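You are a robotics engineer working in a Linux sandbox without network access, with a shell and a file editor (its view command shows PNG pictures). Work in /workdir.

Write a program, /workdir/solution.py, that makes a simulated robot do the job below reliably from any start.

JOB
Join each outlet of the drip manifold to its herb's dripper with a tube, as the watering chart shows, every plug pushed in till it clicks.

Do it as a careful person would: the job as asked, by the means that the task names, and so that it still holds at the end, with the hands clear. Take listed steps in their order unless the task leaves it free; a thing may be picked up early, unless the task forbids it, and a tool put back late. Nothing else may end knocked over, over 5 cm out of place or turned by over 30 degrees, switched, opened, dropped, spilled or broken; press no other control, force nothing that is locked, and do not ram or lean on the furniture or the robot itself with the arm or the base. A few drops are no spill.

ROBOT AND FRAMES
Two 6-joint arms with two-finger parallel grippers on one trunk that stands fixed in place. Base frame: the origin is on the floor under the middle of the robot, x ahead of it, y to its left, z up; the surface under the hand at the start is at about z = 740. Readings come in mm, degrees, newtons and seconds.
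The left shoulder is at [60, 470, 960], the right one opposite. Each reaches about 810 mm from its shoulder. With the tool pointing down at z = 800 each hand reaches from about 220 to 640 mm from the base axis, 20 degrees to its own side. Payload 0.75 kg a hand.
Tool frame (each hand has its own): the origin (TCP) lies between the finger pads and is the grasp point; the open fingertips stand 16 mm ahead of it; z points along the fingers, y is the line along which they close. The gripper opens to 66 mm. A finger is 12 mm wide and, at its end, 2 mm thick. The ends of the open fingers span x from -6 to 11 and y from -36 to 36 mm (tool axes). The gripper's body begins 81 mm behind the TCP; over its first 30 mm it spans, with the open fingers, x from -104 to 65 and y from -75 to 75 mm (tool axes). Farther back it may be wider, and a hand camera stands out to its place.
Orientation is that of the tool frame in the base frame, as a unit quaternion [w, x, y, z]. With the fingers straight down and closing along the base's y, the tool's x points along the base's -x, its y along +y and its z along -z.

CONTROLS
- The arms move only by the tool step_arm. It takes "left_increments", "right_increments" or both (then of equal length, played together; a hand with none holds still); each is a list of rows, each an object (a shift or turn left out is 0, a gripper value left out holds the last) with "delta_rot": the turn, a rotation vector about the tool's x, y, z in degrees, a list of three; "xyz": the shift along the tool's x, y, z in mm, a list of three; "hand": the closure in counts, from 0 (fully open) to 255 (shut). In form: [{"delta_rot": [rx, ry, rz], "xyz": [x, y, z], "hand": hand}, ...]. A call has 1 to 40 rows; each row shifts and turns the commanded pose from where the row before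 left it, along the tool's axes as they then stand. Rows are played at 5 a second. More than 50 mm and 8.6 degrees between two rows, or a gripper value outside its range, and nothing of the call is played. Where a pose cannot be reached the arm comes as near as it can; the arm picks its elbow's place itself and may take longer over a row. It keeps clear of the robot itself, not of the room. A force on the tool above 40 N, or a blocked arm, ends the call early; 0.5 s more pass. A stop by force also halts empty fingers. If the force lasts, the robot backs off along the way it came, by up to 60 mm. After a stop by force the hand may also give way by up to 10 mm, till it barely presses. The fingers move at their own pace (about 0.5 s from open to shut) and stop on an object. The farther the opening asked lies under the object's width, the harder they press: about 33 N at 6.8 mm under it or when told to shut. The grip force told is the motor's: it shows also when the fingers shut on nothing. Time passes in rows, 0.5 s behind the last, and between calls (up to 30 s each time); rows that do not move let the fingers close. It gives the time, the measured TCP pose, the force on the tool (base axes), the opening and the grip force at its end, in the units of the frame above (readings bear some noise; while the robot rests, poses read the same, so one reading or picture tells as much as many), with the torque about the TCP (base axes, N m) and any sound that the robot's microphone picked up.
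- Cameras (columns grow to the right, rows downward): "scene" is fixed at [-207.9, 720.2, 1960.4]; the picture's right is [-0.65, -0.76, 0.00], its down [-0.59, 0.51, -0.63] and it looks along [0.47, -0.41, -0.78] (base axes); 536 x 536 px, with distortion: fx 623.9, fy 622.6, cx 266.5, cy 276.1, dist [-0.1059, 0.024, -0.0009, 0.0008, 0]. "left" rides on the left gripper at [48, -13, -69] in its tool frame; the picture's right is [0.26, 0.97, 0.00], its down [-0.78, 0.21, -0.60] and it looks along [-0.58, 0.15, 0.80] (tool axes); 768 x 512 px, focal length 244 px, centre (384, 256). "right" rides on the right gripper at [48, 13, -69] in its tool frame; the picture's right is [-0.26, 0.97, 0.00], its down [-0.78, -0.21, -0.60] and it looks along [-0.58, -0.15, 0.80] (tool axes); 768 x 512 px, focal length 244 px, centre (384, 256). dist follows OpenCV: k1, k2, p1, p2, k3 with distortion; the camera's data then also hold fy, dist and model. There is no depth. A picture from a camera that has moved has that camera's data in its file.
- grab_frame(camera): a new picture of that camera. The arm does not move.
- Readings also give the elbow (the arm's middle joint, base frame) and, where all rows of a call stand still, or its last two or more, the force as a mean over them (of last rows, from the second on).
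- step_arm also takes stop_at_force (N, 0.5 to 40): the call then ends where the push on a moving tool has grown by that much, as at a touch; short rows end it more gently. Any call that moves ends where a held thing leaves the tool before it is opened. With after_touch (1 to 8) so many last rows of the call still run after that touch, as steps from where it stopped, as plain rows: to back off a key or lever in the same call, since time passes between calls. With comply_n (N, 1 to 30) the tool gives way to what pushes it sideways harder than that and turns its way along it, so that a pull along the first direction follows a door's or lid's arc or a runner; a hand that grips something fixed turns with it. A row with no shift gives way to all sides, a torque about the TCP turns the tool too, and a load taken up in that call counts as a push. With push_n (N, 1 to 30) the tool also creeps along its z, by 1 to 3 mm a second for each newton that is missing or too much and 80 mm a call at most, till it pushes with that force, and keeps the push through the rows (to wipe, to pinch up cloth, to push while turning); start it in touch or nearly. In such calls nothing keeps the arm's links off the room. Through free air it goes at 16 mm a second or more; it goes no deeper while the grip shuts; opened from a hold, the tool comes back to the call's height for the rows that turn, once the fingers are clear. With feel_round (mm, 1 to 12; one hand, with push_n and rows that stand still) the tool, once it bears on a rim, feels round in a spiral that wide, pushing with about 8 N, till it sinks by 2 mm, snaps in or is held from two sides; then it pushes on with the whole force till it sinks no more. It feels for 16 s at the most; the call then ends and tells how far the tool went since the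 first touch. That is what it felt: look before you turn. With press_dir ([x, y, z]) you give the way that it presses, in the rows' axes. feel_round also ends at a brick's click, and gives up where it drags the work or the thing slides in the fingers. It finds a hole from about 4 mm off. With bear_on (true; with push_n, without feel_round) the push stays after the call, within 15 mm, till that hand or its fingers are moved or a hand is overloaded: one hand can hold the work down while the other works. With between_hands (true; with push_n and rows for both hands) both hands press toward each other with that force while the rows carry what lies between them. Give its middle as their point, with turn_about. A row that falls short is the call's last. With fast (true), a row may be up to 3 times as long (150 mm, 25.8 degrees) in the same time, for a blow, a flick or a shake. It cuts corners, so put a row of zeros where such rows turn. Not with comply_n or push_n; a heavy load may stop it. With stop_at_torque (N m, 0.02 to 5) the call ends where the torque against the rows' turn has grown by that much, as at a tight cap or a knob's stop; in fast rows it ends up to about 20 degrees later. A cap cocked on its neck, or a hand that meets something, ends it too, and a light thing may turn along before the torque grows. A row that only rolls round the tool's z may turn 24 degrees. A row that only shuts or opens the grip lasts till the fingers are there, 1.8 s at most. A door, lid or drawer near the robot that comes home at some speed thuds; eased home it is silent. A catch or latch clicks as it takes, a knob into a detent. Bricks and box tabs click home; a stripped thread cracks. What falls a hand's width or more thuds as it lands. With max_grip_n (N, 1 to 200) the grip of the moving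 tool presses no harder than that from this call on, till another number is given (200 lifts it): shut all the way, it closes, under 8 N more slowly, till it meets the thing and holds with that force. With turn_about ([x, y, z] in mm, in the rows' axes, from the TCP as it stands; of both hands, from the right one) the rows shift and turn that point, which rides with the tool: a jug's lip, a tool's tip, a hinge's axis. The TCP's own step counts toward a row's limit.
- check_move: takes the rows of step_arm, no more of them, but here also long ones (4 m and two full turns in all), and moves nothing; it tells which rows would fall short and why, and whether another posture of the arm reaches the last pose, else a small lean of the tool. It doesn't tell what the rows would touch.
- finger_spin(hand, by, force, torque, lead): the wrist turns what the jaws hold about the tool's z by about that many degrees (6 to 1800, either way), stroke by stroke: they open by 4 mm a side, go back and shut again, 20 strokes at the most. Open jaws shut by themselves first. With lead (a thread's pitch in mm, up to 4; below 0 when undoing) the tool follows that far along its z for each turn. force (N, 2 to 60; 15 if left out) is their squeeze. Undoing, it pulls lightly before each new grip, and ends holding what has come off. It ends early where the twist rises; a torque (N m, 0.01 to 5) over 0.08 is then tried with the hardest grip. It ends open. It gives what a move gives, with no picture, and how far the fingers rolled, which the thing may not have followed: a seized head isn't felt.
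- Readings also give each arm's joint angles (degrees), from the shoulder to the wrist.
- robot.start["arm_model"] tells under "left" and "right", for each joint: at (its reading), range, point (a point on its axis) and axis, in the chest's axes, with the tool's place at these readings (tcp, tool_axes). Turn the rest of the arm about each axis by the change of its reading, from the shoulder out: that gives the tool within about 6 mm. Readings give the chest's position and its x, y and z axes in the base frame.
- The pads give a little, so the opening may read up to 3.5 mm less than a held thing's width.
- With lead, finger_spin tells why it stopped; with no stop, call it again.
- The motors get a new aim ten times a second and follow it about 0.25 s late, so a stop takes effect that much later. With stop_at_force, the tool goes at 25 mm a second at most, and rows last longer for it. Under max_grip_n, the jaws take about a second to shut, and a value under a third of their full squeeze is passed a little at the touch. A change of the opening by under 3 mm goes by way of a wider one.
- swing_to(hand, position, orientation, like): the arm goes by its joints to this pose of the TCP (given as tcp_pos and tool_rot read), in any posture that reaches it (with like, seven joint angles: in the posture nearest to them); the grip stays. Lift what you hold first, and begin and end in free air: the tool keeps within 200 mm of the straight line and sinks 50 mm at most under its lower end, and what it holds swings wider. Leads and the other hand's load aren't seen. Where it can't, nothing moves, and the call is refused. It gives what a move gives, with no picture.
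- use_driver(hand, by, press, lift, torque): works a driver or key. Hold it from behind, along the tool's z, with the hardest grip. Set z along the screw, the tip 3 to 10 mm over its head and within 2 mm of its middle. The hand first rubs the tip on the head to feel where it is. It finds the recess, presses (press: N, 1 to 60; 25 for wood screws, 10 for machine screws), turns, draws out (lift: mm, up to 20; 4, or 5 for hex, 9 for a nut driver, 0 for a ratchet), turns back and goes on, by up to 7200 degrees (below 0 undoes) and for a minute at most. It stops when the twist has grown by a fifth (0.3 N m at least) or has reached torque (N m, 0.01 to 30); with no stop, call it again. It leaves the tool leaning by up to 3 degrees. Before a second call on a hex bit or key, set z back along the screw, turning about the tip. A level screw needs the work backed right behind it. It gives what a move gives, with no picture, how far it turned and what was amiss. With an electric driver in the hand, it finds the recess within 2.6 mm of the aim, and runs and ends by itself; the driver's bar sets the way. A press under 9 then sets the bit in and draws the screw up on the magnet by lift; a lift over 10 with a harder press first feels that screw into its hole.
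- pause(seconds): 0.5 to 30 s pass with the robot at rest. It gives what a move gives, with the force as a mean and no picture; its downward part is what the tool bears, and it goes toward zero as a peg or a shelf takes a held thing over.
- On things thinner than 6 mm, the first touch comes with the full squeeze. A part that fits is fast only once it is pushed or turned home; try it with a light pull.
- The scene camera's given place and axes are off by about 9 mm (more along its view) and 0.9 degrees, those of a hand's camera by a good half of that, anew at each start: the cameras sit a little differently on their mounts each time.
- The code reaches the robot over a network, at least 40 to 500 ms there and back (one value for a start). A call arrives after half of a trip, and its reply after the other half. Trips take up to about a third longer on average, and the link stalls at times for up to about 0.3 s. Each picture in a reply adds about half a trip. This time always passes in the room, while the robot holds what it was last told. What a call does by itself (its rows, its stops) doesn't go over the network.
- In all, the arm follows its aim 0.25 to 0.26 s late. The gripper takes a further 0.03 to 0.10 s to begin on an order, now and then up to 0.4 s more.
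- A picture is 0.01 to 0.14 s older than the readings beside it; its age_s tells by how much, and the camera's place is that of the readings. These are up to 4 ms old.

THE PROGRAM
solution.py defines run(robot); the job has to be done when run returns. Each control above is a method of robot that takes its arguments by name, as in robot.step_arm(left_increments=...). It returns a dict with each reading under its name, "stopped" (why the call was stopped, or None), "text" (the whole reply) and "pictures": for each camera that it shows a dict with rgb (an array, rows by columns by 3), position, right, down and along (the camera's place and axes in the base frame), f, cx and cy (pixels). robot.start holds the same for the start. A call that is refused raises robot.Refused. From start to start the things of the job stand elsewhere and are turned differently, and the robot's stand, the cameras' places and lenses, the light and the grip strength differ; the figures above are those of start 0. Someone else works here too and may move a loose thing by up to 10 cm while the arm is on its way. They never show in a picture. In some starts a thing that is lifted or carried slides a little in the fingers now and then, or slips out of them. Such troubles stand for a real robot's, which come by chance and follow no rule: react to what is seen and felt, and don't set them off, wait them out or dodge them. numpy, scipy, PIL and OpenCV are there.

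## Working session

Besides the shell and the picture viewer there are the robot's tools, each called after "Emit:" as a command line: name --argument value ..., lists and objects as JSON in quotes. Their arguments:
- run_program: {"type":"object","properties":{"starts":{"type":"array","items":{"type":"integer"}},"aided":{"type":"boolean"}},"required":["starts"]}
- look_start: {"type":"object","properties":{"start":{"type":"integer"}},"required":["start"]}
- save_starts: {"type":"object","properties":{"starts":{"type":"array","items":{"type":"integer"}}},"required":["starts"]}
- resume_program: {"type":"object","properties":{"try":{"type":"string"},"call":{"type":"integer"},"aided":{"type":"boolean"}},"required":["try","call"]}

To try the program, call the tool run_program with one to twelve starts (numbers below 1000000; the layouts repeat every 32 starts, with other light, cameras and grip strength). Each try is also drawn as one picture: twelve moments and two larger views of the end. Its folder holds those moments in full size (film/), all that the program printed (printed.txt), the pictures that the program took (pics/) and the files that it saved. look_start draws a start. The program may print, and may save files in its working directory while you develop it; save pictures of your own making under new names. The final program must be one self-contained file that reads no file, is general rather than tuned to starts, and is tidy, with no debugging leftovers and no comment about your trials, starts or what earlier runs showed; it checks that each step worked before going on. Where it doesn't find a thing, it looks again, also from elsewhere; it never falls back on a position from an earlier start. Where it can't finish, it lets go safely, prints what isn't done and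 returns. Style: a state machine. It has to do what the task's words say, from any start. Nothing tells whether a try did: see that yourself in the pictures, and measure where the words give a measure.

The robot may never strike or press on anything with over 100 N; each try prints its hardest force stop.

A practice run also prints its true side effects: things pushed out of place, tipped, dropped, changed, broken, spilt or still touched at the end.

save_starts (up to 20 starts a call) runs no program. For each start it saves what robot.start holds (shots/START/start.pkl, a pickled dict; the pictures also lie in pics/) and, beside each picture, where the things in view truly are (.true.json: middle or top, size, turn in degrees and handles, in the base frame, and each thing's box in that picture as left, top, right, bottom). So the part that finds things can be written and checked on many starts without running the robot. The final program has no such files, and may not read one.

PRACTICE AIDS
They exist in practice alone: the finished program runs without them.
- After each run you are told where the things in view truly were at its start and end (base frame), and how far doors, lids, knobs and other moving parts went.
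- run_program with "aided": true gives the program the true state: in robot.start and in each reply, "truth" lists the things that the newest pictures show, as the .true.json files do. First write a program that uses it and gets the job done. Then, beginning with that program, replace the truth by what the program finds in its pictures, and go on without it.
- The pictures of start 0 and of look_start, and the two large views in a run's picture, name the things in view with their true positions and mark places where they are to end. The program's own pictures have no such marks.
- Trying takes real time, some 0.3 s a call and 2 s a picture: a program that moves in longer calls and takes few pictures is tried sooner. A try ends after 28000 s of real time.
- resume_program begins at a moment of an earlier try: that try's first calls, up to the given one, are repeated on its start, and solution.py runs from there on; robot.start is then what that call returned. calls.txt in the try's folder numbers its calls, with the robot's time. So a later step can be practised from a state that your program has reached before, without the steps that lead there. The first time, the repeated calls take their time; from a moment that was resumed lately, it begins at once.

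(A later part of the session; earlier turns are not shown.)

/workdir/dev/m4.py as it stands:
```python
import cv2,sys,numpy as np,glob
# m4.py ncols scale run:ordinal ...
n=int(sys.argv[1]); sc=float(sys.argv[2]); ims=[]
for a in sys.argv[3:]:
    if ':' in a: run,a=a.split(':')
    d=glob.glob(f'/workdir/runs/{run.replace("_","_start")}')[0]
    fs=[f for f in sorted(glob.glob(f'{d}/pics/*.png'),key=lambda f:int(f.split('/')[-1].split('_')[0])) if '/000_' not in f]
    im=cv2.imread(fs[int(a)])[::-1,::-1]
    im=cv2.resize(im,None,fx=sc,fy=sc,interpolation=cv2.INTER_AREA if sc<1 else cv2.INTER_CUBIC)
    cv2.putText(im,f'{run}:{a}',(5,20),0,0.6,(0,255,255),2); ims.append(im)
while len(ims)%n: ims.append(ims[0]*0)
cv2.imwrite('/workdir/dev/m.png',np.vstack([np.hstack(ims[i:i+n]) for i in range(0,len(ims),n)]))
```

Emit:
run_program --starts '[1,3,4,6,7,8,9,10,11,12,14,23]' --aided true

```text
start 1: the program ran to its end; ended at 879 s after 545 calls; force stops 0; side effects: none; picture: runs/037_start1/film.png
truly, at the start (base frame, mm): drip tube middle [489.0, 327.0, 743.0]; tube plug middle [384.0, 302.0, 747.0], turned -71.0 degrees; tube plug middle [397.0, 266.0, 747.0], turned -71.0 degrees; drip tube middle [486.0, 434.0, 743.0]; tube plug middle [380.0, 418.0, 747.0], turned -74.0 degrees; tube plug middle [383.0, 402.0, 747.0], turned -80.0 degrees; drip tube middle [515.0, 513.0, 745.0]; tube plug middle [420.0, 553.0, 749.0], turned 58.0 degrees; tube plug middle [411.0, 538.0, 747.0], turned 82.0 degrees; drip tube middle [595.0, -209.0, 757.0]; tube plug middle [511.0, -197.0, 747.0], turned -114.0 degrees; tube plug middle [496.0, -232.0, 747.0], turned -114.0 degrees; drip tube middle [419.0, -228.0, 743.0]; tube plug middle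 [345.0, -148.0, 747.0], turned -127.0 degrees; tube plug middle [323.0, -178.0, 747.0], turned -127.0 degrees; drip tube middle [603.0, -337.0, 743.0]
truly, at the end (base frame, mm): drip tube middle [468.0, 85.0, 870.0]; tube plug middle [414.0, 7.0, 801.0], turned -63.0 degrees; tube plug middle [535.0, 58.0, 830.0], turned -89.0 degrees; drip tube middle [507.0, 75.0, 900.0]; tube plug middle [533.0, -14.0, 830.0], turned 145.0 degrees; tube plug middle [433.0, 107.0, 800.0], turned 60.0 degrees; drip tube middle [483.0, -3.0, 912.0]; tube plug middle [420.0, 40.0, 800.0], turned -39.0 degrees; drip tube middle [453.0, 206.0, 871.0]; tube plug middle [542.0, 273.0, 830.0], turned -66.0 degrees; tube plug middle [439.0, 140.0, 800.0], turned 87.0 degrees; drip tube middle [486.0, 183.0, 906.0]; tube plug middle [537.0, 130.0, 830.0], turned -145.0 degrees; tube plug middle [445.0, 173.0, 800.0], turned -112.0 degrees; drip tube middle [473.0, 138.0, 911.0]; tube plug middle [540.0, 202.0, 830.0], turned -86.0 degrees
[83] INSERT: the plug does not get to its outlet as it sits in the left han
[470] TAKE: the plug sits badly between the fingers
taken [0, 1, 2, 3, 4, 5] [0, 1, 2, 3, 4, 5] calls 545 pics 148 t 879 real 1953

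start 3: the program ran to its end; ended at 1274 s after 913 calls; force stops 2, the hardest at 41 N; side effects: dl manifold tipped; dl manifold was pushed out of place; dl tube5 b is still touched; dl tube5 is still touched; picture: runs/037_start3/film.png
truly, at the start (base frame, mm): drip tube middle [516.0, 357.0, 743.0]; tube plug middle [411.0, 386.0, 747.0], turned -95.0 degrees; tube plug middle [408.0, 348.0, 747.0], turned -96.0 degrees; drip tube middle [406.0, 406.0, 743.0]; tube plug middle [319.0, 443.0, 747.0], turned -128.0 degrees; tube plug middle [296.0, 414.0, 747.0], turned -128.0 degrees; drip tube middle [630.0, 475.0, 743.0]; tube plug middle [533.0, 525.0, 747.0], turned -107.0 degrees; tube plug middle [522.0, 488.0, 747.0], turned -107.0 degrees; drip tube middle [632.0, -180.0, 743.0]; tube plug middle [522.0, -201.0, 747.0], turned -52.0 degrees; tube plug middle [546.0, -231.0, 747.0], turned -52.0 degrees; drip tube middle [516.0, -192.0, 749.0]; tube plug middle [419.0, -147.0, 747.0], turned -107.0 degrees; tube plug middle [408.0, -183.0, 747.0], turned -107.0 degrees; drip tube middle [550.0, -315.0, 743.0]
truly, at the end (base frame, mm): drip tube middle [469.0, 84.0, 789.0]; tube plug middle [481.0, 159.0, 762.0], turned 94.0 degrees; tube plug middle [537.0, -12.0, 831.0], turned -16.0 degrees; drip tube middle [445.0, 135.0, 784.0]; tube plug middle [452.0, 256.0, 759.0], turned 77.0 degrees; tube plug middle [532.0, 57.0, 833.0], turned -46.0 degrees; drip tube middle [467.0, -60.0, 851.0]; tube plug middle [541.0, -88.0, 830.0], turned 72.0 degrees; tube plug middle [488.0, -45.0, 751.0], turned 82.0 degrees; drip tube middle [494.0, 195.0, 770.0]; tube plug middle [474.0, 251.0, 756.0], turned -160.0 degrees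; tube plug middle [481.0, 128.0, 760.0], turned 148.0 degrees; drip tube middle [494.0, 202.0, 769.0]; tube plug middle [506.0, 193.0, 776.0], turned 157.0 degrees; tube plug middle [476.0, 70.0, 769.0], turned 6.0 degrees; drip tube middle [266.0, -40.0, 1075.0]
[72] INSERT: the plug has not clicked
[86] INSERT: the plug does not come to rest over its socket
[101] INSERT: the plug has not clicked
[104] INSERT: the plug does not get to its dripper as it sits in the right h
[159] INSERT: the plug does not come to rest over its socket
[173] INSERT: the plug does not come to rest over its socket
[196] INSERT: the plug has not clicked
[553] INSERT: the plug has not clicked
[567] heard pop
[567] TAKE: a move was stopped: stopped in row 11 (left hand): the arm was b
[568] heard thud
[570] heard thud
[587] TAKE: a move was stopped: stopped in row 12 (left hand): the force on 
[590] heard pop
[615] INSERT: a move was stopped: stopped in row 4 (left hand): the arm was 
[617] CARRY: a move was stopped: stopped in row 6 (left hand): the arm was b
[619] CARRY: a move was stopped: stopped in row 4 (left hand): the arm was b
[623] INSERT: a move was stopped: stopped in row 5 (left hand): the arm was 
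[626] SWAP: a move was stopped: stopped in row 12 (right hand): the force on
[628] CARRY: a move was stopped: stopped in row 21 (left hand): the arm was 
[645] heard pop
[684] INSERT: the outlets are not clearly in sight
[711] heard pop, pop
[718] heard pop
[720] heard thud, thud, thud
[720] UNPLUG: a move was stopped: stopped in row 16 (left hand): the held th
[749] FETCH: no tube is found that can be gripped
[778] FETCH: no tube is found that can be gripped
[807] FETCH: no tube is found that can be gripped
[856] TAKE: two tubes hang from the hand
[860] heard thud
[860] LET_GO: a move was stopped: stopped in row 5 (left hand): the arm was 
dev stop
[913] Not done: outlet 1 is not joined to its dripper.
[913] Not done: outlet 4 is not joined to its dripper.
taken [1, 2, 4, 5] [0, 1, 3, 4, 5] calls 913 pics 229 t 1274 real 3114

start 4: the program ran to its end; ended at 659 s after 463 calls; force stops 0; side effects: none; picture: runs/037_start4/film.png
truly, at the start (base frame, mm): drip tube middle [534.0, 413.0, 743.0]; tube plug middle [436.0, 361.0, 747.0], turned -54.0 degrees; tube plug middle [457.0, 343.0, 747.0], turned -61.0 degrees; drip tube middle [436.0, 393.0, 745.0]; tube plug middle [335.0, 385.0, 747.0], turned -90.0 degrees; tube plug middle [335.0, 347.0, 747.0], turned -92.0 degrees; drip tube middle [510.0, 464.0, 746.0]; tube plug middle [409.0, 500.0, 747.0], turned -98.0 degrees; tube plug middle [400.0, 462.0, 747.0], turned -97.0 degrees; drip tube middle [424.0, -46.0, 743.0]; tube plug middle [316.0, -27.0, 747.0], turned -89.0 degrees; tube plug middle [317.0, -65.0, 747.0], turned -89.0 degrees; drip tube middle [506.0, -133.0, 743.0]; tube plug middle [395.0, -131.0, 747.0], turned -71.0 degrees; tube plug middle [407.0,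 -167.0, 747.0], turned -71.0 degrees; drip tube middle [475.0, -287.0, 743.0]
truly, at the end (base frame, mm): drip tube middle [493.0, 13.0, 911.0]; tube plug middle [431.0, 46.0, 800.0], turned -112.0 degrees; tube plug middle [534.0, -64.0, 830.0], turned -37.0 degrees; drip tube middle [480.0, 55.0, 915.0]; tube plug middle [528.0, 80.0, 830.0], turned 178.0 degrees; tube plug middle [432.0, 13.0, 800.0], turned -96.0 degrees; drip tube middle [453.0, 22.0, 875.0]; tube plug middle [531.0, 8.0, 831.0], turned 73.0 degrees; tube plug middle [432.0, 114.0, 800.0], turned -97.0 degrees; drip tube middle [455.0, 225.0, 908.0]; tube plug middle [520.0, 295.0, 830.0], turned -78.0 degrees; tube plug middle [431.0, 149.0, 800.0], turned -81.0 degrees; drip tube middle [463.0, 143.0, 911.0]; tube plug middle [522.0, 224.0, 830.0], turned -151.0 degrees; tube plug middle [431.0, 80.0, 800.0], turned -85.0 degrees; drip tube middle [503.0, 195.0, 854.0]
taken [0, 1, 2, 3, 4, 5] [0, 1, 2, 3, 4, 5] calls 463 pics 126 t 659 real 1488

start 6: the program ran to its end; ended at 721 s after 519 calls; force stops 0; side effects: none; picture: runs/037_start6/film.png
truly, at the start (base frame, mm): drip tube middle [539.0, 329.0, 745.0]; tube plug middle [432.0, 331.0, 747.0], turned -83.0 degrees; tube plug middle [433.0, 308.0, 747.0], turned -86.0 degrees; drip tube middle [538.0, 362.0, 748.0]; tube plug middle [458.0, 432.0, 747.0], turned 42.0 degrees; tube plug middle [447.0, 416.0, 748.0], turned 66.0 degrees; drip tube middle [439.0, 459.0, 743.0]; tube plug middle [365.0, 427.0, 747.0], turned -99.0 degrees; tube plug middle [359.0, 389.0, 747.0], turned -98.0 degrees; drip tube middle [547.0, -164.0, 743.0]; tube plug middle [435.0, -166.0, 747.0], turned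 -57.0 degrees; tube plug middle [456.0, -198.0, 747.0], turned -57.0 degrees; drip tube middle [401.0, -253.0, 743.0]; tube plug middle [294.0, -280.0, 747.0], turned -62.0 degrees; tube plug middle [311.0, -313.0, 747.0], turned -62.0 degrees; drip tube middle [513.0, -385.0, 743.0]
truly, at the end (base frame, mm): drip tube middle [484.0, 58.0, 912.0]; tube plug middle [434.0, 108.0, 800.0], turned -21.0 degrees; drip tube middle [493.0, -10.0, 907.0]; tube plug middle [510.0, -99.0, 830.0], turned 145.0 degrees; tube plug middle [437.0, 40.0, 800.0], turned 79.0 degrees; drip tube middle [506.0, 77.0, 850.0]; tube plug middle [512.0, 45.0, 830.0], turned -155.0 degrees; tube plug middle [440.0, 6.0, 800.0], turned -95.0 degrees; drip tube middle [447.0, 225.0, 881.0]; tube plug middle [515.0, 261.0, 830.0], turned 43.0 degrees; tube plug middle [432.0, 142.0, 800.0], turned 148.0 degrees; drip tube middle [447.0, 139.0, 903.0]; tube plug middle [514.0, 189.0, 830.0], turned -81.0 degrees; tube plug middle [437.0, 74.0, 800.0], turned -79.0 degrees; drip tube middle [477.0, 170.0, 898.0]; tube plug middle [431.0, 176.0, 800.0], turned 102.0 degrees
[365] TAKE: the fingers have not shut on the plug
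taken [0, 1, 2, 3, 4, 5] [0, 1, 2, 3, 4, 5] calls 519 pics 147 t 721 real 1692

start 7: the program ran to its end; ended at 817 s after 502 calls; force stops 0; side effects: none; picture: runs/037_start7/film.png
truly, at the start (base frame, mm): drip tube middle [548.0, 322.0, 743.0]; tube plug middle [456.0, 375.0, 747.0], turned -116.0 degrees; tube plug middle [439.0, 341.0, 747.0], turned -117.0 degrees; drip tube middle [579.0, 430.0, 743.0]; tube plug middle [475.0, 462.0, 747.0], turned -97.0 degrees; tube plug middle [470.0, 425.0, 747.0], turned -97.0 degrees; drip tube middle [416.0, 487.0, 743.0]; tube plug middle [318.0, 512.0, 747.0], turned -110.0 degrees; tube plug middle [305.0, 477.0, 747.0], turned -110.0 degrees; drip tube middle [438.0, -219.0, 743.0]; tube plug middle [335.0, -182.0, 747.0], turned -99.0 degrees; tube plug middle [329.0, -220.0, 747.0], turned -99.0 degrees; drip tube middle [476.0, -327.0, 743.0]; tube plug middle [369.0, -306.0, 747.0], turned -91.0 degrees; tube plug middle [368.0, -344.0, 747.0], turned -91.0 degrees; drip tube middle [608.0, -370.0, 743.0]
truly, at the end (base frame, mm): drip tube middle [468.0, -18.0, 905.0]; tube plug middle [403.0, 21.0, 800.0], turned -43.0 degrees; tube plug middle [503.0, -115.0, 830.0], turned -11.0 degrees; drip tube middle [465.0, 45.0, 910.0]; tube plug middle [396.0, 89.0, 800.0], turned -85.0 degrees; tube plug middle [504.0, -42.0, 831.0], turned -19.0 degrees; drip tube middle [458.0, -12.0, 914.0]; tube plug middle [505.0, 29.0, 830.0], turned 100.0 degrees; tube plug middle [406.0, -12.0, 800.0], turned -82.0 degrees; drip tube middle [440.0, 158.0, 905.0]; tube plug middle [506.0, 101.0, 830.0], turned -143.0 degrees; tube plug middle [389.0, 156.0, 800.0], turned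 -73.0 degrees; drip tube middle [436.0, 115.0, 911.0]; tube plug middle [399.0, 55.0, 800.0], turned 108.0 degrees; tube plug middle [507.0, 173.0, 830.0], turned 99.0 degrees; drip tube middle [437.0, 182.0, 912.0]
[189] INSERT: the plug does not get to its dripper as it sits in the right h
[231] INSERT: the plug does not get to its outlet as it sits in the left han
taken [0, 1, 2, 3, 4, 5] [0, 1, 2, 3, 4, 5] calls 502 pics 135 t 817 real 1694

start 8: the program ran to its end; ended at 639 s after 443 calls; force stops 0; side effects: none; picture: runs/037_start8/film.png
truly, at the start (base frame, mm): drip tube middle [606.0, 476.0, 743.0]; tube plug middle [509.0, 427.0, 747.0], turned -52.0 degrees; tube plug middle [528.0, 400.0, 747.0], turned -55.0 degrees; drip tube middle [416.0, 466.0, 743.0]; tube plug middle [365.0, 567.0, 747.0], turned -142.0 degrees; tube plug middle [312.0, 512.0, 747.0], turned -127.0 degrees; drip tube middle [424.0, 433.0, 749.0]; tube plug middle [316.0, 449.0, 748.0], turned -88.0 degrees; tube plug middle [318.0, 413.0, 747.0], turned -90.0 degrees; drip tube middle [414.0, -192.0, 743.0]; tube plug middle [330.0, -122.0, 747.0], turned -120.0 degrees; tube plug middle [311.0, -155.0, 747.0], turned -120.0 degrees; drip tube middle [592.0, -192.0, 743.0]; tube plug middle [499.0, -246.0, 747.0], turned -49.0 degrees; tube plug middle [514.0, -267.0, 747.0], turned -56.0 degrees; drip tube middle [456.0, -317.0, 743.0]
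truly, at the end (base frame, mm): drip tube middle [475.0, 22.0, 911.0]; tube plug middle [404.0, 68.0, 800.0], turned -83.0 degrees; drip tube middle [447.0, 46.0, 884.0]; tube plug middle [536.0, 18.0, 830.0], turned 71.0 degrees; tube plug middle [401.0, 136.0, 800.0], turned -91.0 degrees; drip tube middle [461.0, 76.0, 912.0]; tube plug middle [407.0, 35.0, 800.0], turned -93.0 degrees; tube plug middle [529.0, 89.0, 830.0], turned -6.0 degrees; drip tube middle [444.0, 169.0, 910.0]; tube plug middle [516.0, 233.0, 830.0], turned -135.0 degrees; tube plug middle [402.0, 102.0, 800.0], turned -80.0 degrees; drip tube middle [430.0, 244.0, 905.0]; tube plug middle [509.0, 304.0, 830.0], turned -80.0 degrees; tube plug middle [398.0, 170.0, 800.0], turned -74.0 degrees; drip tube middle [483.0, 211.0, 852.0]; tube plug middle [523.0, 161.0, 830.0], turned -76.0 degrees
[320] INSERT: the dripper is not where it was
taken [0, 1, 2, 3, 4, 5] [0, 1, 2, 3, 4, 5] calls 443 pics 122 t 639 real 1404

start 9: the program ran to its end; ended at 989 s after 534 calls; force stops 0; side effects: none; picture: runs/037_start9/film.png
truly, at the start (base frame, mm): drip tube middle [541.0, 264.0, 778.0]; tube plug middle [454.0, 307.0, 747.0], turned -106.0 degrees; tube plug middle [444.0, 270.0, 747.0], turned -106.0 degrees; drip tube middle [679.0, 385.0, 743.0]; tube plug middle [599.0, 459.0, 747.0], turned -123.0 degrees; tube plug middle [578.0, 428.0, 747.0], turned -123.0 degrees; drip tube middle [478.0, 424.0, 743.0]; tube plug middle [374.0, 457.0, 747.0], turned -97.0 degrees; tube plug middle [369.0, 420.0, 747.0], turned -97.0 degrees; drip tube middle [463.0, -136.0, 743.0]; tube plug middle [365.0, -109.0, 747.0], turned -57.0 degrees; tube plug middle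 [385.0, -141.0, 747.0], turned -57.0 degrees; drip tube middle [449.0, -300.0, 743.0]; tube plug middle [343.0, -273.0, 747.0], turned -94.0 degrees; tube plug middle [340.0, -310.0, 747.0], turned -94.0 degrees; drip tube middle [550.0, -403.0, 743.0]
truly, at the end (base frame, mm): drip tube middle [532.0, -25.0, 901.0]; tube plug middle [554.0, -120.0, 830.0], turned 93.0 degrees; tube plug middle [458.0, 25.0, 800.0], turned 124.0 degrees; drip tube middle [538.0, 44.0, 906.0]; tube plug middle [468.0, 92.0, 800.0], turned -110.0 degrees; tube plug middle [560.0, -49.0, 830.0], turned -10.0 degrees; drip tube middle [508.0, -31.0, 905.0]; tube plug middle [566.0, 22.0, 830.0], turned 68.0 degrees; tube plug middle [452.0, -9.0, 800.0], turned -102.0 degrees; drip tube middle [502.0, 207.0, 902.0]; tube plug middle [472.0, 125.0, 800.0], turned 114.0 degrees; tube plug middle [585.0, 237.0, 830.0], turned 26.0 degrees; drip tube middle [525.0, 159.0, 905.0]; tube plug middle [572.0, 95.0, 830.0], turned -154.0 degrees; tube plug middle [478.0, 159.0, 800.0], turned -116.0 degrees; drip tube middle [511.0, 113.0, 913.0]
[392] INSERT: the plug has not clicked
[483] INSERT: the plug does not get to its outlet as it sits in the left han
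taken [0, 1, 2, 3, 4, 5] [0, 1, 2, 3, 4, 5] calls 534 pics 139 t 988 real 2154

start 10: the program ran to its end; ended at 780 s after 461 calls; force stops 0; side effects: none; picture: runs/037_start10/film.png
truly, at the start (base frame, mm): drip tube middle [524.0, 364.0, 743.0]; tube plug middle [420.0, 332.0, 747.0], turned -63.0 degrees; tube plug middle [437.0, 299.0, 747.0], turned -63.0 degrees; drip tube middle [426.0, 368.0, 743.0]; tube plug middle [323.0, 336.0, 747.0], turned -67.0 degrees; tube plug middle [338.0, 301.0, 747.0], turned -67.0 degrees; drip tube middle [535.0, 536.0, 743.0]; tube plug middle [426.0, 535.0, 747.0], turned -79.0 degrees; tube plug middle [433.0, 498.0, 747.0], turned -79.0 degrees; drip tube middle [481.0, -259.0, 748.0]; tube plug middle [452.0, -161.0, 749.0], turned 3.0 degrees; tube plug middle [430.0, -165.0, 747.0], turned 35.0 degrees; drip tube middle [414.0, -231.0, 751.0]; tube plug middle [311.0, -246.0, 748.0], turned 90.0 degrees; tube plug middle [312.0, -263.0, 747.0], turned 114.0 degrees; drip tube middle [425.0, -360.0, 743.0]
truly, at the end (base frame, mm): drip tube middle [462.0, -16.0, 912.0]; tube plug middle [398.0, 39.0, 800.0], turned -99.0 degrees; tube plug middle [522.0, -95.0, 830.0], turned -24.0 degrees; drip tube middle [479.0, 62.0, 908.0]; tube plug middle [409.0, 106.0, 800.0], turned -104.0 degrees; tube plug middle [522.0, -23.0, 830.0], turned -83.0 degrees; drip tube middle [453.0, 40.0, 912.0]; tube plug middle [393.0, 6.0, 800.0], turned -94.0 degrees; tube plug middle [522.0, 48.0, 830.0], turned -14.0 degrees; drip tube middle [449.0, 208.0, 908.0]; tube plug middle [522.0, 265.0, 830.0], turned -79.0 degrees; tube plug middle [415.0, 139.0, 800.0], turned -90.0 degrees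; drip tube middle [469.0, 110.0, 911.0]; tube plug middle [522.0, 193.0, 830.0], turned -152.0 degrees; tube plug middle [404.0, 72.0, 800.0], turned -101.0 degrees; drip tube middle [504.0, 172.0, 847.0]
taken [0, 1, 2, 3, 4, 5] [0, 1, 2, 3, 4, 5] calls 461 pics 124 t 780 real 1652

start 11: the program ran to its end; ended at 742 s after 505 calls; force stops 0; side effects: none; picture: runs/037_start11/film.png
truly, at the start (base frame, mm): drip tube middle [488.0, 293.0, 743.0]; tube plug middle [422.0, 286.0, 747.0], turned -127.0 degrees; tube plug middle [399.0, 256.0, 747.0], turned -127.0 degrees; drip tube middle [441.0, 411.0, 743.0]; tube plug middle [332.0, 403.0, 747.0], turned -75.0 degrees; tube plug middle [342.0, 366.0, 747.0], turned -75.0 degrees; drip tube middle [594.0, 543.0, 743.0]; tube plug middle [488.0, 521.0, 747.0], turned -68.0 degrees; tube plug middle [502.0, 486.0, 747.0], turned -68.0 degrees; drip tube middle [401.0, -116.0, 743.0]; tube plug middle [300.0, -76.0, 747.0], turned -102.0 degrees; tube plug middle [292.0, -113.0, 747.0], turned -102.0 degrees; drip tube middle [504.0, -252.0, 743.0]; tube plug middle [396.0, -238.0, 747.0], turned -87.0 degrees; tube plug middle [398.0, -276.0, 747.0], turned -87.0 degrees; drip tube middle [423.0, -393.0, 743.0]
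truly, at the end (base frame, mm): drip tube middle [483.0, 11.0, 870.0]; tube plug middle [396.0, 35.0, 801.0], turned -73.0 degrees; tube plug middle [515.0, -103.0, 830.0], turned -52.0 degrees; drip tube middle [448.0, 13.0, 912.0]; tube plug middle [391.0, 2.0, 800.0], turned -92.0 degrees; tube plug middle [520.0, 39.0, 830.0], turned -96.0 degrees; drip tube middle [473.0, 54.0, 910.0]; tube plug middle [405.0, 103.0, 800.0], turned -93.0 degrees; tube plug middle [517.0, -32.0, 830.0], turned -22.0 degrees; drip tube middle [448.0, 132.0, 909.0]; tube plug middle [527.0, 184.0, 830.0], turned -85.0 degrees; tube plug middle [400.0, 69.0, 800.0], turned -103.0 degrees; drip tube middle [456.0, 198.0, 911.0]; tube plug middle [409.0, 136.0, 800.0], turned 108.0 degrees; tube plug middle [530.0, 256.0, 830.0], turned 28.0 degrees; drip tube middle [462.0, 174.0, 905.0]
[206] TAKE: the hanging plug is not seen
[242] INSERT: the plug does not come to rest over its socket
taken [0, 1, 2, 3, 4, 5] [0, 1, 2, 3, 4, 5] calls 505 pics 139 t 742 real 1614

start 12: the program ran to its end; ended at 824 s after 495 calls; force stops 0; side effects: none; picture: runs/037_start12/film.png
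truly, at the start (base frame, mm): drip tube middle [530.0, 350.0, 744.0]; tube plug middle [444.0, 293.0, 747.0], turned -58.0 degrees; tube plug middle [464.0, 261.0, 747.0], turned -57.0 degrees; drip tube middle [442.0, 370.0, 743.0]; tube plug middle [339.0, 404.0, 747.0], turned -98.0 degrees; tube plug middle [333.0, 366.0, 747.0], turned -98.0 degrees; drip tube middle [502.0, 488.0, 743.0]; tube plug middle [408.0, 541.0, 747.0], turned -109.0 degrees; tube plug middle [395.0, 505.0, 747.0], turned -109.0 degrees; drip tube middle [592.0, -176.0, 743.0]; tube plug middle [483.0, -196.0, 747.0], turned -59.0 degrees; tube plug middle [502.0, -228.0, 747.0], turned -59.0 degrees; drip tube middle [413.0, -235.0, 744.0]; tube plug middle [305.0, -209.0, 747.0], turned -72.0 degrees; tube plug middle [317.0, -245.0, 747.0], turned -72.0 degrees; drip tube middle [445.0, -308.0, 743.0]
truly, at the end (base frame, mm): drip tube middle [488.0, -16.0, 908.0]; tube plug middle [443.0, 24.0, 800.0], turned -75.0 degrees; tube plug middle [549.0, -104.0, 830.0], turned -20.0 degrees; drip tube middle [483.0, 28.0, 914.0]; tube plug middle [444.0, -9.0, 800.0], turned -89.0 degrees; tube plug middle [540.0, 39.0, 830.0], turned -18.0 degrees; drip tube middle [473.0, 6.0, 896.0]; tube plug middle [545.0, -33.0, 830.0], turned 71.0 degrees; tube plug middle [444.0, 92.0, 800.0], turned -96.0 degrees; drip tube middle [460.0, 189.0, 909.0]; tube plug middle [526.0, 255.0, 830.0], turned -78.0 degrees; tube plug middle [443.0, 127.0, 800.0], turned -114.0 degrees; drip tube middle [461.0, 112.0, 901.0]; tube plug middle [535.0, 111.0, 830.0], turned -97.0 degrees; tube plug middle [444.0, 160.0, 800.0], turned -126.0 degrees; drip tube middle [470.0, 120.0, 910.0]
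[364] INSERT: the plug has not clicked
taken [0, 1, 2, 3, 4, 5] [0, 1, 2, 3, 4, 5] calls 495 pics 133 t 824 real 1694

start 14: the program ran to its end; ended at 688 s after 497 calls; force stops 0; side effects: none; picture: runs/037_start14/film.png
truly, at the start (base frame, mm): drip tube middle [574.0, 339.0, 743.0]; tube plug middle [465.0, 339.0, 747.0], turned -80.0 degrees; tube plug middle [472.0, 302.0, 747.0], turned -80.0 degrees; drip tube middle [495.0, 449.0, 743.0]; tube plug middle [391.0, 417.0, 747.0], turned -62.0 degrees; tube plug middle [408.0, 383.0, 747.0], turned -62.0 degrees; drip tube middle [698.0, 576.0, 743.0]; tube plug middle [601.0, 527.0, 747.0], turned -54.0 degrees; tube plug middle [623.0, 497.0, 747.0], turned -54.0 degrees; drip tube middle [490.0, -145.0, 743.0]; tube plug middle [391.0, -94.0, 747.0], turned -94.0 degrees; tube plug middle [389.0, -132.0, 747.0], turned -94.0 degrees; drip tube middle [526.0, -286.0, 743.0]; tube plug middle [423.0, -250.0, 747.0], turned -99.0 degrees; tube plug middle [417.0, -288.0, 747.0], turned -99.0 degrees; drip tube middle [575.0, -388.0, 743.0]
truly, at the end (base frame, mm): drip tube middle [532.0, 44.0, 913.0]; tube plug middle [475.0, 86.0, 800.0], turned -96.0 degrees; tube plug middle [568.0, -30.0, 830.0], turned -72.0 degrees; drip tube middle [507.0, 38.0, 907.0]; tube plug middle [468.0, -15.0, 800.0], turned -89.0 degrees; tube plug middle [566.0, 41.0, 831.0], turned -16.0 degrees; drip tube middle [534.0, -19.0, 909.0]; tube plug middle [470.0, 18.0, 800.0], turned -108.0 degrees; tube plug middle [570.0, -102.0, 830.0], turned -36.0 degrees; drip tube middle [499.0, 148.0, 908.0]; tube plug middle [564.0, 114.0, 830.0], turned -84.0 degrees; tube plug middle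 [479.0, 154.0, 800.0], turned -108.0 degrees; drip tube middle [506.0, 113.0, 913.0]; tube plug middle [472.0, 52.0, 800.0], turned 103.0 degrees; tube plug middle [561.0, 185.0, 830.0], turned 32.0 degrees; drip tube middle [495.0, 187.0, 910.0]
[330] TAKE: two tubes hang from the hand
taken [0, 1, 2, 3, 4, 5] [0, 1, 2, 3, 4, 5] calls 497 pics 136 t 688 real 1491

start 23: the program ran to its end; ended at 961 s after 627 calls; force stops 0; side effects: none; picture: runs/037_start23/film.png
truly, at the start (base frame, mm): drip tube middle [558.0, 354.0, 743.0]; tube plug middle [456.0, 317.0, 747.0], turned -62.0 degrees; tube plug middle [473.0, 286.0, 747.0], turned -60.0 degrees; drip tube middle [613.0, 473.0, 745.0]; tube plug middle [519.0, 429.0, 749.0], turned 108.0 degrees; tube plug middle [527.0, 410.0, 747.0], turned 131.0 degrees; drip tube middle [508.0, 486.0, 743.0]; tube plug middle [414.0, 438.0, 747.0], turned -61.0 degrees; tube plug middle [432.0, 404.0, 747.0], turned -61.0 degrees; drip tube middle [472.0, -133.0, 743.0]; tube plug middle [363.0, -122.0, 747.0], turned -86.0 degrees; tube plug middle [366.0, -160.0, 747.0], turned -86.0 degrees; drip tube middle [643.0, -303.0, 743.0]; tube plug middle [548.0, -249.0, 747.0], turned -109.0 degrees; tube plug middle [535.0, -285.0, 747.0], turned -109.0 degrees; drip tube middle [611.0, -417.0, 743.0]
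truly, at the end (base frame, mm): drip tube middle [542.0, 66.0, 900.0]; tube plug middle [451.0, 95.0, 800.0], turned -87.0 degrees; tube plug middle [582.0, -22.0, 830.0], turned -44.0 degrees; drip tube middle [533.0, -12.0, 910.0]; tube plug middle [590.0, -94.0, 830.0], turned 77.0 degrees; tube plug middle [463.0, 28.0, 800.0], turned 168.0 degrees; drip tube middle [522.0, 2.0, 912.0]; tube plug middle [575.0, 50.0, 830.0], turned 99.0 degrees; tube plug middle [469.0, -5.0, 800.0], turned -79.0 degrees; drip tube middle [489.0, 174.0, 902.0]; tube plug middle [439.0, 162.0, 800.0], turned 105.0 degrees; tube plug middle [568.0, 122.0, 830.0], turned 42.0 degrees; drip tube middle [488.0, 192.0, 910.0]; tube plug middle [554.0, 265.0, 830.0], turned -139.0 degrees; tube plug middle [445.0, 129.0, 800.0], turned -68.0 degrees; drip tube middle [490.0, 129.0, 910.0]
[144] INSERT: the plug has not clicked
[166] TAKE: the hanging plug is not seen
[182] TAKE: the hanging plug is not seen
[196] TAKE: no hanging plug is found
[244] INSERT: the plug does not get to its dripper as it sits in the right h
taken [0, 1, 2, 3, 4, 5] [0, 1, 2, 3, 4, 5] calls 627 pics 169 t 961 real 2151
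```

```bash
cd /workdir; n=$(grep -n "^553 " runs/037_start3/out.txt | cut -d: -f1); sed -n "$((n-32)),$((n+40))p" runs/037_start3/out.txt | cut -c1-230; ls runs/037_start3/film
```

```text
    plug_in_hand [7.1 0.4 5.7] pitch 58 q=0.69 exp [5.2 0.  7.2] pitch 67 q=1.00
534 t=752 l3 [363  35 937] F=[ 2 -3 -3] w=12.5
== CARRY call 534 outlet 1 real 1677
535 t=760 l38 [489 268 902] F=[ -5 -16   2] w=10.9 r38 [ 392  164 1076] F=[11 27  0] w=3.9
== INSERT call 535 outlet 1 real 1693
536 PIC 133 left (484, 273, 887, 22) (385, 140, 1031, 47)
    plug_in_hand [10.2 -0.   1.5] pitch 35 q=0.69 exp [7.1 0.4 5.7] pitch 58 q=0.69
537 t=762 l5 [532 272 880] F=[-15 -12   4] w=10.9
538 PIC 134 left (527, 280, 869, 5) (406, 129, 1029, 45)
    plug_in_hand [10.2 -0.   1.5] pitch 35 q=0.78 exp [10.2 -0.   1.5] pitch 35 q=0.69
    socket_top [539.3 272.1 819. ] moved [0.8 0.3 0. ]
539 t=764 l4 [542 267 861] F=[-13 -12   5] w=10.9
540 t=765 l2 [541 265 856] F=[-10 -14   7] w=10.9
541 t=766 l1 [540 264 852] F=[ -9 -13   6] w=10.9
542 t=766 l1 [538 264 850] F=[-10 -14   6] w=10.5
543 t=767 l2 [538 264 850] F=[-11 -14   6] w=10.5
544 t=768 l3 [540 265 853] F=[-10 -12   2] w=10.5
545 t=770 l7 [540 265 848] F=[-12 -14   8] w=10.5
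    BEAR l d 9 0.0 ---- before [0.8 0.1 3.7] after [ 1.1  0.2 -1.2] F [-12.4, -14.3, 7.8] [10.2 -0.   1.5] 35 az -59
546 t=773 l8 [541 263 844] F=[-2  1  3] w=10.1 the left tool went since the first touch: [0.6, -2.4, -4.1] stopped in row 8 (left hand): it sank and bears again, or is held from two sides; the commanded pose is now the measured on
    FEEL l d ---- calls 1 before [ 1.1  0.2 -1.2] after [ 3.4 -0.6 -5.2] [10.2 -0.   1.5] 35 az -57
547 t=775 l7 [542 261 842] F=[-7  2 14] w=10.1
    BEAR l d 14 0 ---- before [ 3.4 -0.6 -5.2] after [ 5.5 -0.1 -6.5] F [-6.6, 1.7, 14.1] [10.2 -0.   1.5] 35 az -57
548 t=776 l3 [543 260 841] F=[-6  1 18] w=10.1
    BEAR l d 21 0 ---- before [ 5.5 -0.1 -6.5] after [ 6.5 -0.  -7.6] F [-5.7, 1.3, 17.5] [10.2 -0.   1.5] 35 az -57
549 t=779 l14 [544 259 839] F=[-4  1 16] w=9.8
    BEAR l d 22 0.8 ---- before [ 6.5 -0.  -7.6] after [ 8.4  0.  -9.5] F [-4.4, 1.0, 16.0] [10.2 -0.   1.5] 35 az -57
550 t=780 l1 [544 259 839] F=[-4  2  0] w=9.8
551 t=782 l7 [543 260 840] F=[  6   0 -10] w=9.8
    BEAR l d -14 0 ---- before [ 8.3 -0.2 -9.5] after [ 7.3 -0.1 -9.1] F [6.0, -0.5, -10.1] [10.2 -0.   1.5] 35 az -58
552 t=786 l15 [547 257 858] F=[ 2  0 -2] w=9.8
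    BEAR l d -18 0.8 ---- before [ 7.3 -0.1 -9.1] after [12.8  2.   8.6] F [1.8, 0.4, -2.4] [10.2 -0.   1.5] 35 az -56
553 t=787 l2 [546 256 868] F=[ 0 -1 -3] w=9.8
!! INSERT: the plug has not clicked
== RECOVER call 553 outlet 1 real 1780
554 t=788
555 t=789 l1 [547 256 870] F=[-1  0 -2] w=26.5
556 t=792 l12 [ 335  348 1032] F=[ 4 -1  1] w=26.5
== PRESENT call 556 outlet 1 real 1796
557 t=796 r14 [ 342 -231 1194] F=[2 2 2] w=3.5
558 t=798 r7 [ 310  -61 1185] F=[-2 -4 -5] w=3.5
MEET (75, 0, 118, 85) 1
== TAKE call 558 outlet 1 real 1809
559 t=799 l1 [ 333  349 1031] F=[ 2 -1 -1] w=65.5
560 t=803 l18 [ 378  105 1016] F=[-4  3  0] w=65.5
561 PIC 135 left (329, -39, 870, 31) (292, -100, 1153, 67)
    plugs_in_air [329.4 -45.  866.1] [  8 -54 -84] q=0.81; [332.2 -40.6 866.6] [-11 -71 -70] q=0.78 exp [327.1  -1.2 975. ] [   0    0 -100] q=1.00
562 PIC 136 left (330, -38, 870, 31) (292, -100, 1153, 67)
    plugs_in_air [331.1 -42.4 867.4] [  5 -56 -83] q=0.83; [331.3 -41.6 867.9] [  5 -56 -83] q=0.81; [331.2 -42.1 867.7] [  5 -55 -83] q=0.78 exp [329.4 -45.  866.1] [  8 -54 -84] q=0.81
563 t=804
564 PIC 137 left (332, -37, 870, 31) (292, -100, 1153, 67)
    plugs_in_air [333.4 -41.1 867.9] [  6 -56 -83] q=0.81; [334.1 -39.6 868.7] [  3 -58 -81] q=0.81; [333.8 -40.1 868.6] [  5 -56 -83] q=0.78 exp [329.4 -45.  866.1] [  8 -54 -84] q=0.81
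565 t=806 l7 [363  17 886] F=[-4  3  2] w=65.5
566 PIC 138 left (333, -36, 871, 31) (292, -99, 1153, 67)
    plugs_in_air [337.8 -38.3 870.1] [-14 -80 -59] q=0.78; [337.  -37.8 872.4] [ 15 -43 -89] q=0.78; [333.4 -47.9 870.7] [ 16 -42 -89] q=0.69 exp [333.4 -41.1 867.9] [  4 -39 -92] q=1.00
567 t=809 l16 [372  16 887] F=[-1  0  3] w=65.9 the left wrist leant on something, up to 47 N heard: pop hardest press of base, trunk or arm so far: 47 N stops so far: 1 stopped in row 11 (left hand): the arm was blocked (hand on 
!! TAKE: a move was stopped: stopped in row 11 (left hand): the arm was blocked (hand on something outside); the commanded pose is now the measured one
== RECOVER call 567 outlet 1 real 1863
568 t=811 the left wrist leant on something, up to 6 N heard: thud hardest press of base, trunk or arm so far: 47 N stops so far: 1
569 t=812 l1 [367  12 887] F=[0 0 1] w=65.9 the left wrist leant on something, up to 5 N hardest press of base, trunk or arm so far: 47 N stops so far: 1
570 t=818 l29 [ 337  349 1032] F=[ 3 -1  2] w=65.5 the left wrist leant on something, up to 46 N heard: thud hardest press of base, trunk or arm so far: 47 N stops so far: 1
== PRESENT call 570 outlet 1 real 1938
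571 t=820 r6 [ 332 -223 1198] F=[3 2 3] w=3.5 hardest press of base, trunk or arm so far: 47 N stops so far: 1
572 t=822 r7 [ 313  -58 1192] F=[-2 -6 -6] w=3.5 hardest press of base, trunk or arm so far: 47 N stops so far: 1
MEET (60, -20, 118, 85) 2
== TAKE call 572 outlet 1 real 1954
573 t=823 l1 [ 336  350 1031] F=[ 2 -1  1] w=65.5 hardest press of base, trunk or arm so far: 47 N stops so far: 1
574 t=827 l18 [ 394   98 1016] F=[-5  2  0] w=65.5 hardest press of base, trunk or arm so far: 47 N stops so far: 1
575 PIC 139 left (315, -70, 864, 33) (281, -102, 1171, 86)
    plugs_in_air [316.  -71.1 860.2] [-23 -70 -67] q=0.83; [319.3 -64.3 863.6] [-28 -74 -61] q=0.81 exp [343.   -7.8 975. ] [   0    0 -100] q=1.00
576 PIC 140 left (345, -77, 866, 35) (281, -101, 1171, 85)
    plugs_in_air [341.7 -84.8 861.2] [ -3 -65 -76] q=0.86; [340.5 -87.5 860.2] [  3 -60 -80] q=0.78 exp [316.  -71.1 860.2] [-23 -70 -67] q=0.83
577 t=828 hardest press of base, trunk or arm so far: 47 N stops so far: 1
00_0s.png
01_42s.png
02_82s.png
03_153s.png
04_222s.png
05_312s.png
06_440s.png
07_607s.png
08_789s.png
09_980s.png
10_1146s.png
11_1274s.png
```

```bash
cd /workdir; grep -h "FEEL" runs/037_*/out.txt | awk '{print $2,$3,$4,$6}' | sort | uniq -c; for f in runs/037_*/out.txt; do grep -B2 -A12 "FEEL . . ----" $f | grep "FEEL\|BEAR\|!!" | sed "s/^/$(echo $f | sed 's/.*start//;s/\/.*//') /" | cut -c1-150; done
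```

```text
      2 l d ---- 1
     36 l d snap 1
      3 l o ---- 1
     70 l o snap 1
      3 r d ---- 1
      1 r d ---- 2
     36 r d snap 1
12     BEAR l d 6 0.0 ---- before [ 0.  -0.9  1. ] after [-0.4 -0.8 -1.8] F [-1.2, 1.2, 5.5] [ 9.4 -0.   6.4] 69 az -56
12     FEEL l d ---- calls 1 before [-0.4 -0.8 -1.8] after [ 6.6  0.1 -9.2] [ 9.4 -0.   6.4] 69 az -57
12     BEAR l d -14 0 ---- before [ 6.5  0.1 -9.2] after [ 6.1 -0.1 -9.1] F [5.9, -2.6, -11.2] [ 9.4 -0.   6.4] 69 az -57
12     BEAR l d -18 0.8 ---- before [ 6.1 -0.1 -9.1] after [12.2  2.2  9.1] F [3.3, -1.1, -2.7] [ 9.4 -0.   6.4] 69 az -56
12 !! INSERT: the plug has not clicked
23     FEEL r d ---- calls 2 before [ 0.1  0.2 -0.6] after [ 4.3  0.8 -7. ] [ 9.  -0.1  3.3] 61 az 66
23     BEAR r d 14 0 ---- before [ 4.3  0.8 -7. ] after [ 4.6  0.4 -7.3] F [-9.3, -7.9, 11.8] [ 9.  -0.1  3.3] 61 az 66
23     BEAR r d 21 0 ---- before [ 4.6  0.4 -7.3] after [ 5.2  0.2 -7.4] F [-8.7, -7.5, 14.9] [ 9.  -0.1  3.3] 61 az 66
23     BEAR r d 22 0.8 ---- before [ 5.2  0.2 -7.4] after [ 6.2  0.  -8. ] F [-4.5, -4.5, 12.2] [ 9.  -0.1  3.3] 61 az 66
23     BEAR r d 30 0.8 ---- before [ 6.2  0.  -8. ] after [ 7.   0.1 -8.6] F [-2.5, -4.6, 15.6] [ 9.  -0.1  3.3] 61 az 66
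23     BEAR r d -14 0 ---- before [ 6.7  0.5 -8.3] after [ 6.3  0.7 -7.9] F [3.6, 1.5, -6.5] [ 9.  -0.1  3.3] 61 az 66
3     BEAR r d 7 0.0 ---- before [0.8 1.  1.8] after [ 0.2  2.4 -1.6] F [-2.7, -3.4, 4.2] [ 6.9 -0.3  7.5] 70 az 61
3     FEEL r d ---- calls 1 before [ 0.2  2.4 -1.6] after [  6.5   3.5 -10.1] [ 6.9 -0.3  7.5] 70 az 61
3     BEAR r d -14 0 ---- before [  6.5   3.4 -10.1] after [8.3 4.3 1.2] F [4.4, 4.6, -4.0] [ 6.9 -0.3  7.5] 70 az 61
3 !! INSERT: the plug has not clicked
3     BEAR r d 6 0.0 ---- before [2.8 0.6 1.3] after [ 3.4 -0.7 -1.4] F [-0.8, -0.3, 2.3] [ 6.1 -0.4  7.3] 57 az 60
3     FEEL r d ---- calls 1 before [ 3.4 -0.7 -1.4] after [ 8.9 -1.4 -8.8] [ 6.1 -0.4  7.3] 57 az 60
3     BEAR r d -14 0 ---- before [ 8.9 -1.5 -8.8] after [ 8.2 -1.2 -7.4] F [0.4, -0.7, -3.8] [ 6.1 -0.4  7.3] 57 az 60
3     BEAR r d -18 0.8 ---- before [ 8.2 -1.2 -7.4] after [11.5 -5.5  6.5] F [2.8, 2.4, -2.3] [ 6.1 -0.4  7.3] 57 az 60
3 !! INSERT: the plug has not clicked
3     BEAR r d 7 0.0 ---- before [2.5 1.7 1.7] after [2.8 1.9 2.7] F [-0.7, -1.0, 2.4] [ 8.5 -0.3  7.5] 71 az 61
3     FEEL r d ---- calls 1 before [2.8 1.9 2.7] after [  6.1   2.4 -11.3] [ 8.5 -0.3  7.5] 71 az 60
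3     BEAR r d 14 0 ---- before [  6.1   2.4 -11.3] after [  6.3   2.4 -11.4] F [-2.7, -3.3, 8.5] [ 8.5 -0.3  7.5] 71 az 61
3     BEAR r d 21 0 ---- before [  6.3   2.4 -11.4] after [  7.6   2.1 -11.7] F [-3.7, -3.6, 10.3] [ 8.5 -0.3  7.5] 71 az 61
3     BEAR r d 22 0.8 ---- before [  7.6   2.1 -11.7] after [  9.3   2.4 -12.1] F [-0.9, 0.3, 8.5] [ 8.5 -0.3  7.5] 71 az 61
3     BEAR r d -14 0 ---- before [  9.3   2.5 -12. ] after [10.5  1.9 -4.9] F [2.8, 2.9, -3.4] [ 8.5 -0.3  7.5] 71 az 61
3     BEAR r d -18 0.8 ---- before [10.5  1.9 -4.9] after [11.8 -0.1  3.5] F [0.9, 0.9, -1.9] [ 8.5 -0.3  7.5] 71 az 60
3     BEAR l d 9 0.0 ---- before [0.8 0.1 3.7] after [ 1.1  0.2 -1.2] F [-12.4, -14.3, 7.8] [10.2 -0.   1.5] 35 az -59
3     FEEL l d ---- calls 1 before [ 1.1  0.2 -1.2] after [ 3.4 -0.6 -5.2] [10.2 -0.   1.5] 35 az -57
3     BEAR l d 14 0 ---- before [ 3.4 -0.6 -5.2] after [ 5.5 -0.1 -6.5] F [-6.6, 1.7, 14.1] [10.2 -0.   1.5] 35 az -57
3     BEAR l d 21 0 ---- before [ 5.5 -0.1 -6.5] after [ 6.5 -0.  -7.6] F [-5.7, 1.3, 17.5] [10.2 -0.   1.5] 35 az -57
3     BEAR l d 22 0.8 ---- before [ 6.5 -0.  -7.6] after [ 8.4  0.  -9.5] F [-4.4, 1.0, 16.0] [10.2 -0.   1.5] 35 az -57
3     BEAR l d -14 0 ---- before [ 8.3 -0.2 -9.5] after [ 7.3 -0.1 -9.1] F [6.0, -0.5, -10.1] [10.2 -0.   1.5] 35 az -58
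3     BEAR l d -18 0.8 ---- before [ 7.3 -0.1 -9.1] after [12.8  2.   8.6] F [1.8, 0.4, -2.4] [10.2 -0.   1.5] 35 az -56
9     BEAR l o 7 0.0 ---- before [ 0.1 -0.3  1.7] after [-0.2  0.7 -1.3] F [-2.4, 2.2, 5.4] [ 8.4 -0.2  7.1] 72 az -9
9     FEEL l o ---- calls 1 before [-0.2  0.7 -1.3] after [  7.3   6.7 -11.5] [ 8.4 -0.2  7.1] 72 az -10
9     BEAR l o -14 0 ---- before [  7.3   6.7 -11.5] after [ 9.1  3.5 -0.5] F [0.8, -1.2, -0.5] [ 8.4 -0.2  7.1] 72 az -10
9     BEAR l o -18 0.8 ---- before [ 9.1  3.5 -0.5] after [10.7  2.6  5.8] F [1.4, -3.0, -0.1] [ 8.4 -0.2  7.1] 72 az -10
9 !! INSERT: the plug has not clicked
9     BEAR l o 7 0.0 ---- before [ 0.5 -1.4  2.3] after [ 0.4 -1.8 -0.3] F [-2.0, 2.2, 3.4] [ 3.9  0.5 10. ] 71 az -9
9     FEEL l o ---- calls 1 before [ 0.4 -1.8 -0.3] after [-1.2 -0.6 -6.3] [ 3.9  0.5 10. ] 71 az -8
9     BEAR l o 14 0 ---- before [-1.2 -0.6 -6.3] after [-0.9 -0.5 -6.3] F [-4.6, 4.7, 13.6] [ 3.9  0.5 10. ] 71 az -8
9     BEAR l o 21 0 snap before [-0.9 -0.5 -6.3] after [-0.1 -0.1 -9.2] F [-3.7, 5.0, 15.6] [ 3.9  0.5 10. ] 71 az -8
9     BEAR l o 7 0.0 ---- before [-0.3 -0.8  2.1] after [-0.2 -0.  -0.5] F [-2.1, -0.2, 5.8] [10.2  0.7  8. ] 77 az -9
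9     FEEL l o ---- calls 1 before [-0.2 -0.  -0.5] after [-1.9 -1.8 -5.9] [10.2  0.7  8. ] 77 az -8
9     BEAR l o 14 0 ---- before [-1.9 -1.8 -5.9] after [-1.4 -1.5 -5.9] F [-3.9, 4.3, 13.7] [10.2  0.7  8. ] 77 az -8
9     BEAR l o 21 0 ---- before [-1.4 -1.5 -5.9] after [-0.6 -1.2 -6.4] F [-1.8, 3.0, 17.4] [10.2  0.7  8. ] 77 az -8
9     BEAR l o 22 0.8 snap before [-0.6 -1.2 -6.4] after [  2.4  -0.1 -10.6] F [2.1, -0.8, 10.2] [10.2  0.7  8. ] 77 az -8
```

```bash
cd /workdir; n=$(grep -n "^534 " runs/037_start3/out.txt | cut -d: -f1); sed -n "$((n-52)),$((n))p" runs/037_start3/out.txt | grep -v "plugs_on_table" | cut -c1-170; cd dev; python m4.py 2 0.8 037_3:131 037_3:132 037_3:133 037_3:134
```

```text
503 PIC 122 right
    best_pick [ 546.5 -231.3  746.8] [-80 -60   0] q=0.78 -> [ 582.2 -205.7  742.7] tail 44.0 open 24.0 cost 1.8 z [   0.    0. -100.]
504 t=714 r1 [ 383 -248  994] F=[-5 -2 -2] w=65.9
505 t=715 r3 [ 495 -246  998] F=[-4 -2 -2] w=65.9
506 PIC 123 right
    best_pick [ 546.8 -231.6  747. ] [-80 -60   0] q=0.86 -> [ 582.6 -206.2  743.1] tail 44.0 open 24.0 cost 1.5 z [   0.    0. -100.]
507 t=717 r5 [ 584 -196  843] F=[-8 -3  0] w=65.9
508 PIC 124 right
    best_pick [ 547.4 -231.3  747. ] [-80 -61   0] q=1.00 -> [ 583.  -205.6  742.8] tail 44.0 open 24.0 cost 2.1 z [ 19.   9. -98.]
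509 t=718 r2 [ 578 -201  788] F=[1 1 1] w=65.9
510 PIC 125 right
    best_pick [ 546.7 -231.7  748.4] [-79 -61   0] q=0.86 -> [ 582.3 -205.9  744.6] tail 44.0 open 24.0 cost 2.1 z [ 19.   9. -98.]
511 t=720 r1 [ 578 -201  787] F=[1 0 1] w=24.2
512 t=721 r1 [ 577 -201  771] F=[-6 -4  2] w=24.2
513 t=722 r1 [ 578 -200  770] F=[-6 -3  1] w=24.2
    settle [-0.3 -0.8 -1.1]
514 t=723 r5 [ 585 -198  758] F=[-5 -2  6] w=23.8
515 t=724 r1 [ 585 -198  760] F=[-2  0  0] w=24.2
516 t=725 r1 [ 586 -197  760] F=[2 0 0] w=4.3
517 t=729 r19 [ 330 -205 1172] F=[3 2 2] w=4.3
== PRESENT call 517 outlet 1 real 1625
518 t=731 r6 [ 311  -60 1192] F=[-3 -6 -6] w=4.3
MEET (60, -20, 80, 35) 0
== TAKE call 518 outlet 1 real 1629
519 t=732 l1 [ 332  353 1028] F=[ 2 -1  0] w=65.9
520 t=736 l14 [ 317  104 1017] F=[-3  1  0] w=65.9
521 PIC 126 left (355, -28, 925, 30) (279, -102, 1174, 90)
    plugs_in_air [361.5 -40.9 921.1] [ -7 -51 -86] q=0.81; [365.  -51.  918.1] [-28  -9 -96] q=0.64; [ 325.8 -108.4  946. ] [ 38  25 -89] q=0.50 exp [343.   -7.8 975. ] [
522 PIC 127 left (355, -28, 925, 30) (279, -102, 1174, 90)
    plugs_in_air [361.3 -41.7 920.9] [ -7 -51 -86] q=0.89; [360.9 -40.4 921.4] [ -5 -53 -85] q=0.83; [361.9 -45.2 918.2] [  1 -62 -79] q=0.78 exp [361.5 -40.9 921.1] [ -7
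523 t=737
524 PIC 128 left (355, -29, 926, 30) (279, -102, 1174, 90)
    plugs_in_air [362.1 -45.9 918.7] [ -1 -60 -80] q=0.83; [361.8 -44.6 919.7] [ -4 -57 -82] q=0.81; [362.5 -47.2 918.4] [ -2 -58 -81] q=0.81; [323.2 -74.  952.5] [ 40 -4
525 t=739 l6 [352  16 932] F=[-1  3  1] w=65.9
526 PIC 129 left (355, -29, 925, 30) (279, -101, 1174, 90)
    plugs_in_air [359.  -28.7 927.7] [ -7 -43 -90] q=0.81; [359.  -28.9 927.8] [ -7 -43 -90] q=0.75; [357.5 -31.2 918.2] [-11 -39 -91] q=0.44 exp [362.1 -45.9 918.7] [ -1
527 t=746 l32 [344  -4 933] F=[-2  3  2] w=65.9
528 PIC 130 left (355, -30, 925, 31) (279, -101, 1174, 90)
    plugs_in_air [363.8 -32.2 929.3] [-24 -39 -89] q=0.97; [363.5 -32.  929.2] [-23 -41 -88] q=0.94; [363.6 -32.  929.2] [-23 -41 -88] q=0.94 exp [359.  -28.7 927.7] [ -7
    merged [360.  -30.2 928. ] [-14 -44 -88] q=1.00
529 t=748 l1 [344  -5 933] F=[-1  3  0] w=44.1
530 t=749 l4 [363 -22 939] F=[-1  4  1] w=44.1
531 PIC 131 left (355, -29, 925, 31) (279, -101, 1174, 90)
    plugs_in_air [361.8 -29.2 927.3] [-23 -42 -88] q=0.92; [361.9 -29.3 927.3] [-23 -42 -88] q=0.92; [361.9 -29.3 927.3] [-23 -42 -88] q=0.89 exp [360.  -30.2 928. ] [-14
    merged [359.5 -28.3 926.9] [-13 -46 -88] q=1.00
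532 t=751 l1 [363 -23 938] F=[-1  2  1] w=12.5
533 PIC 132 left (354, -29, 924, 21) (279, -101, 1175, 91)
    plug_in_hand [7.1 0.4 5.7] pitch 58 q=0.69 exp [5.2 0.  7.2] pitch 67 q=1.00
534 t=752 l3 [363  35 937] F=[ 2 -3 -3] w=12.5
```

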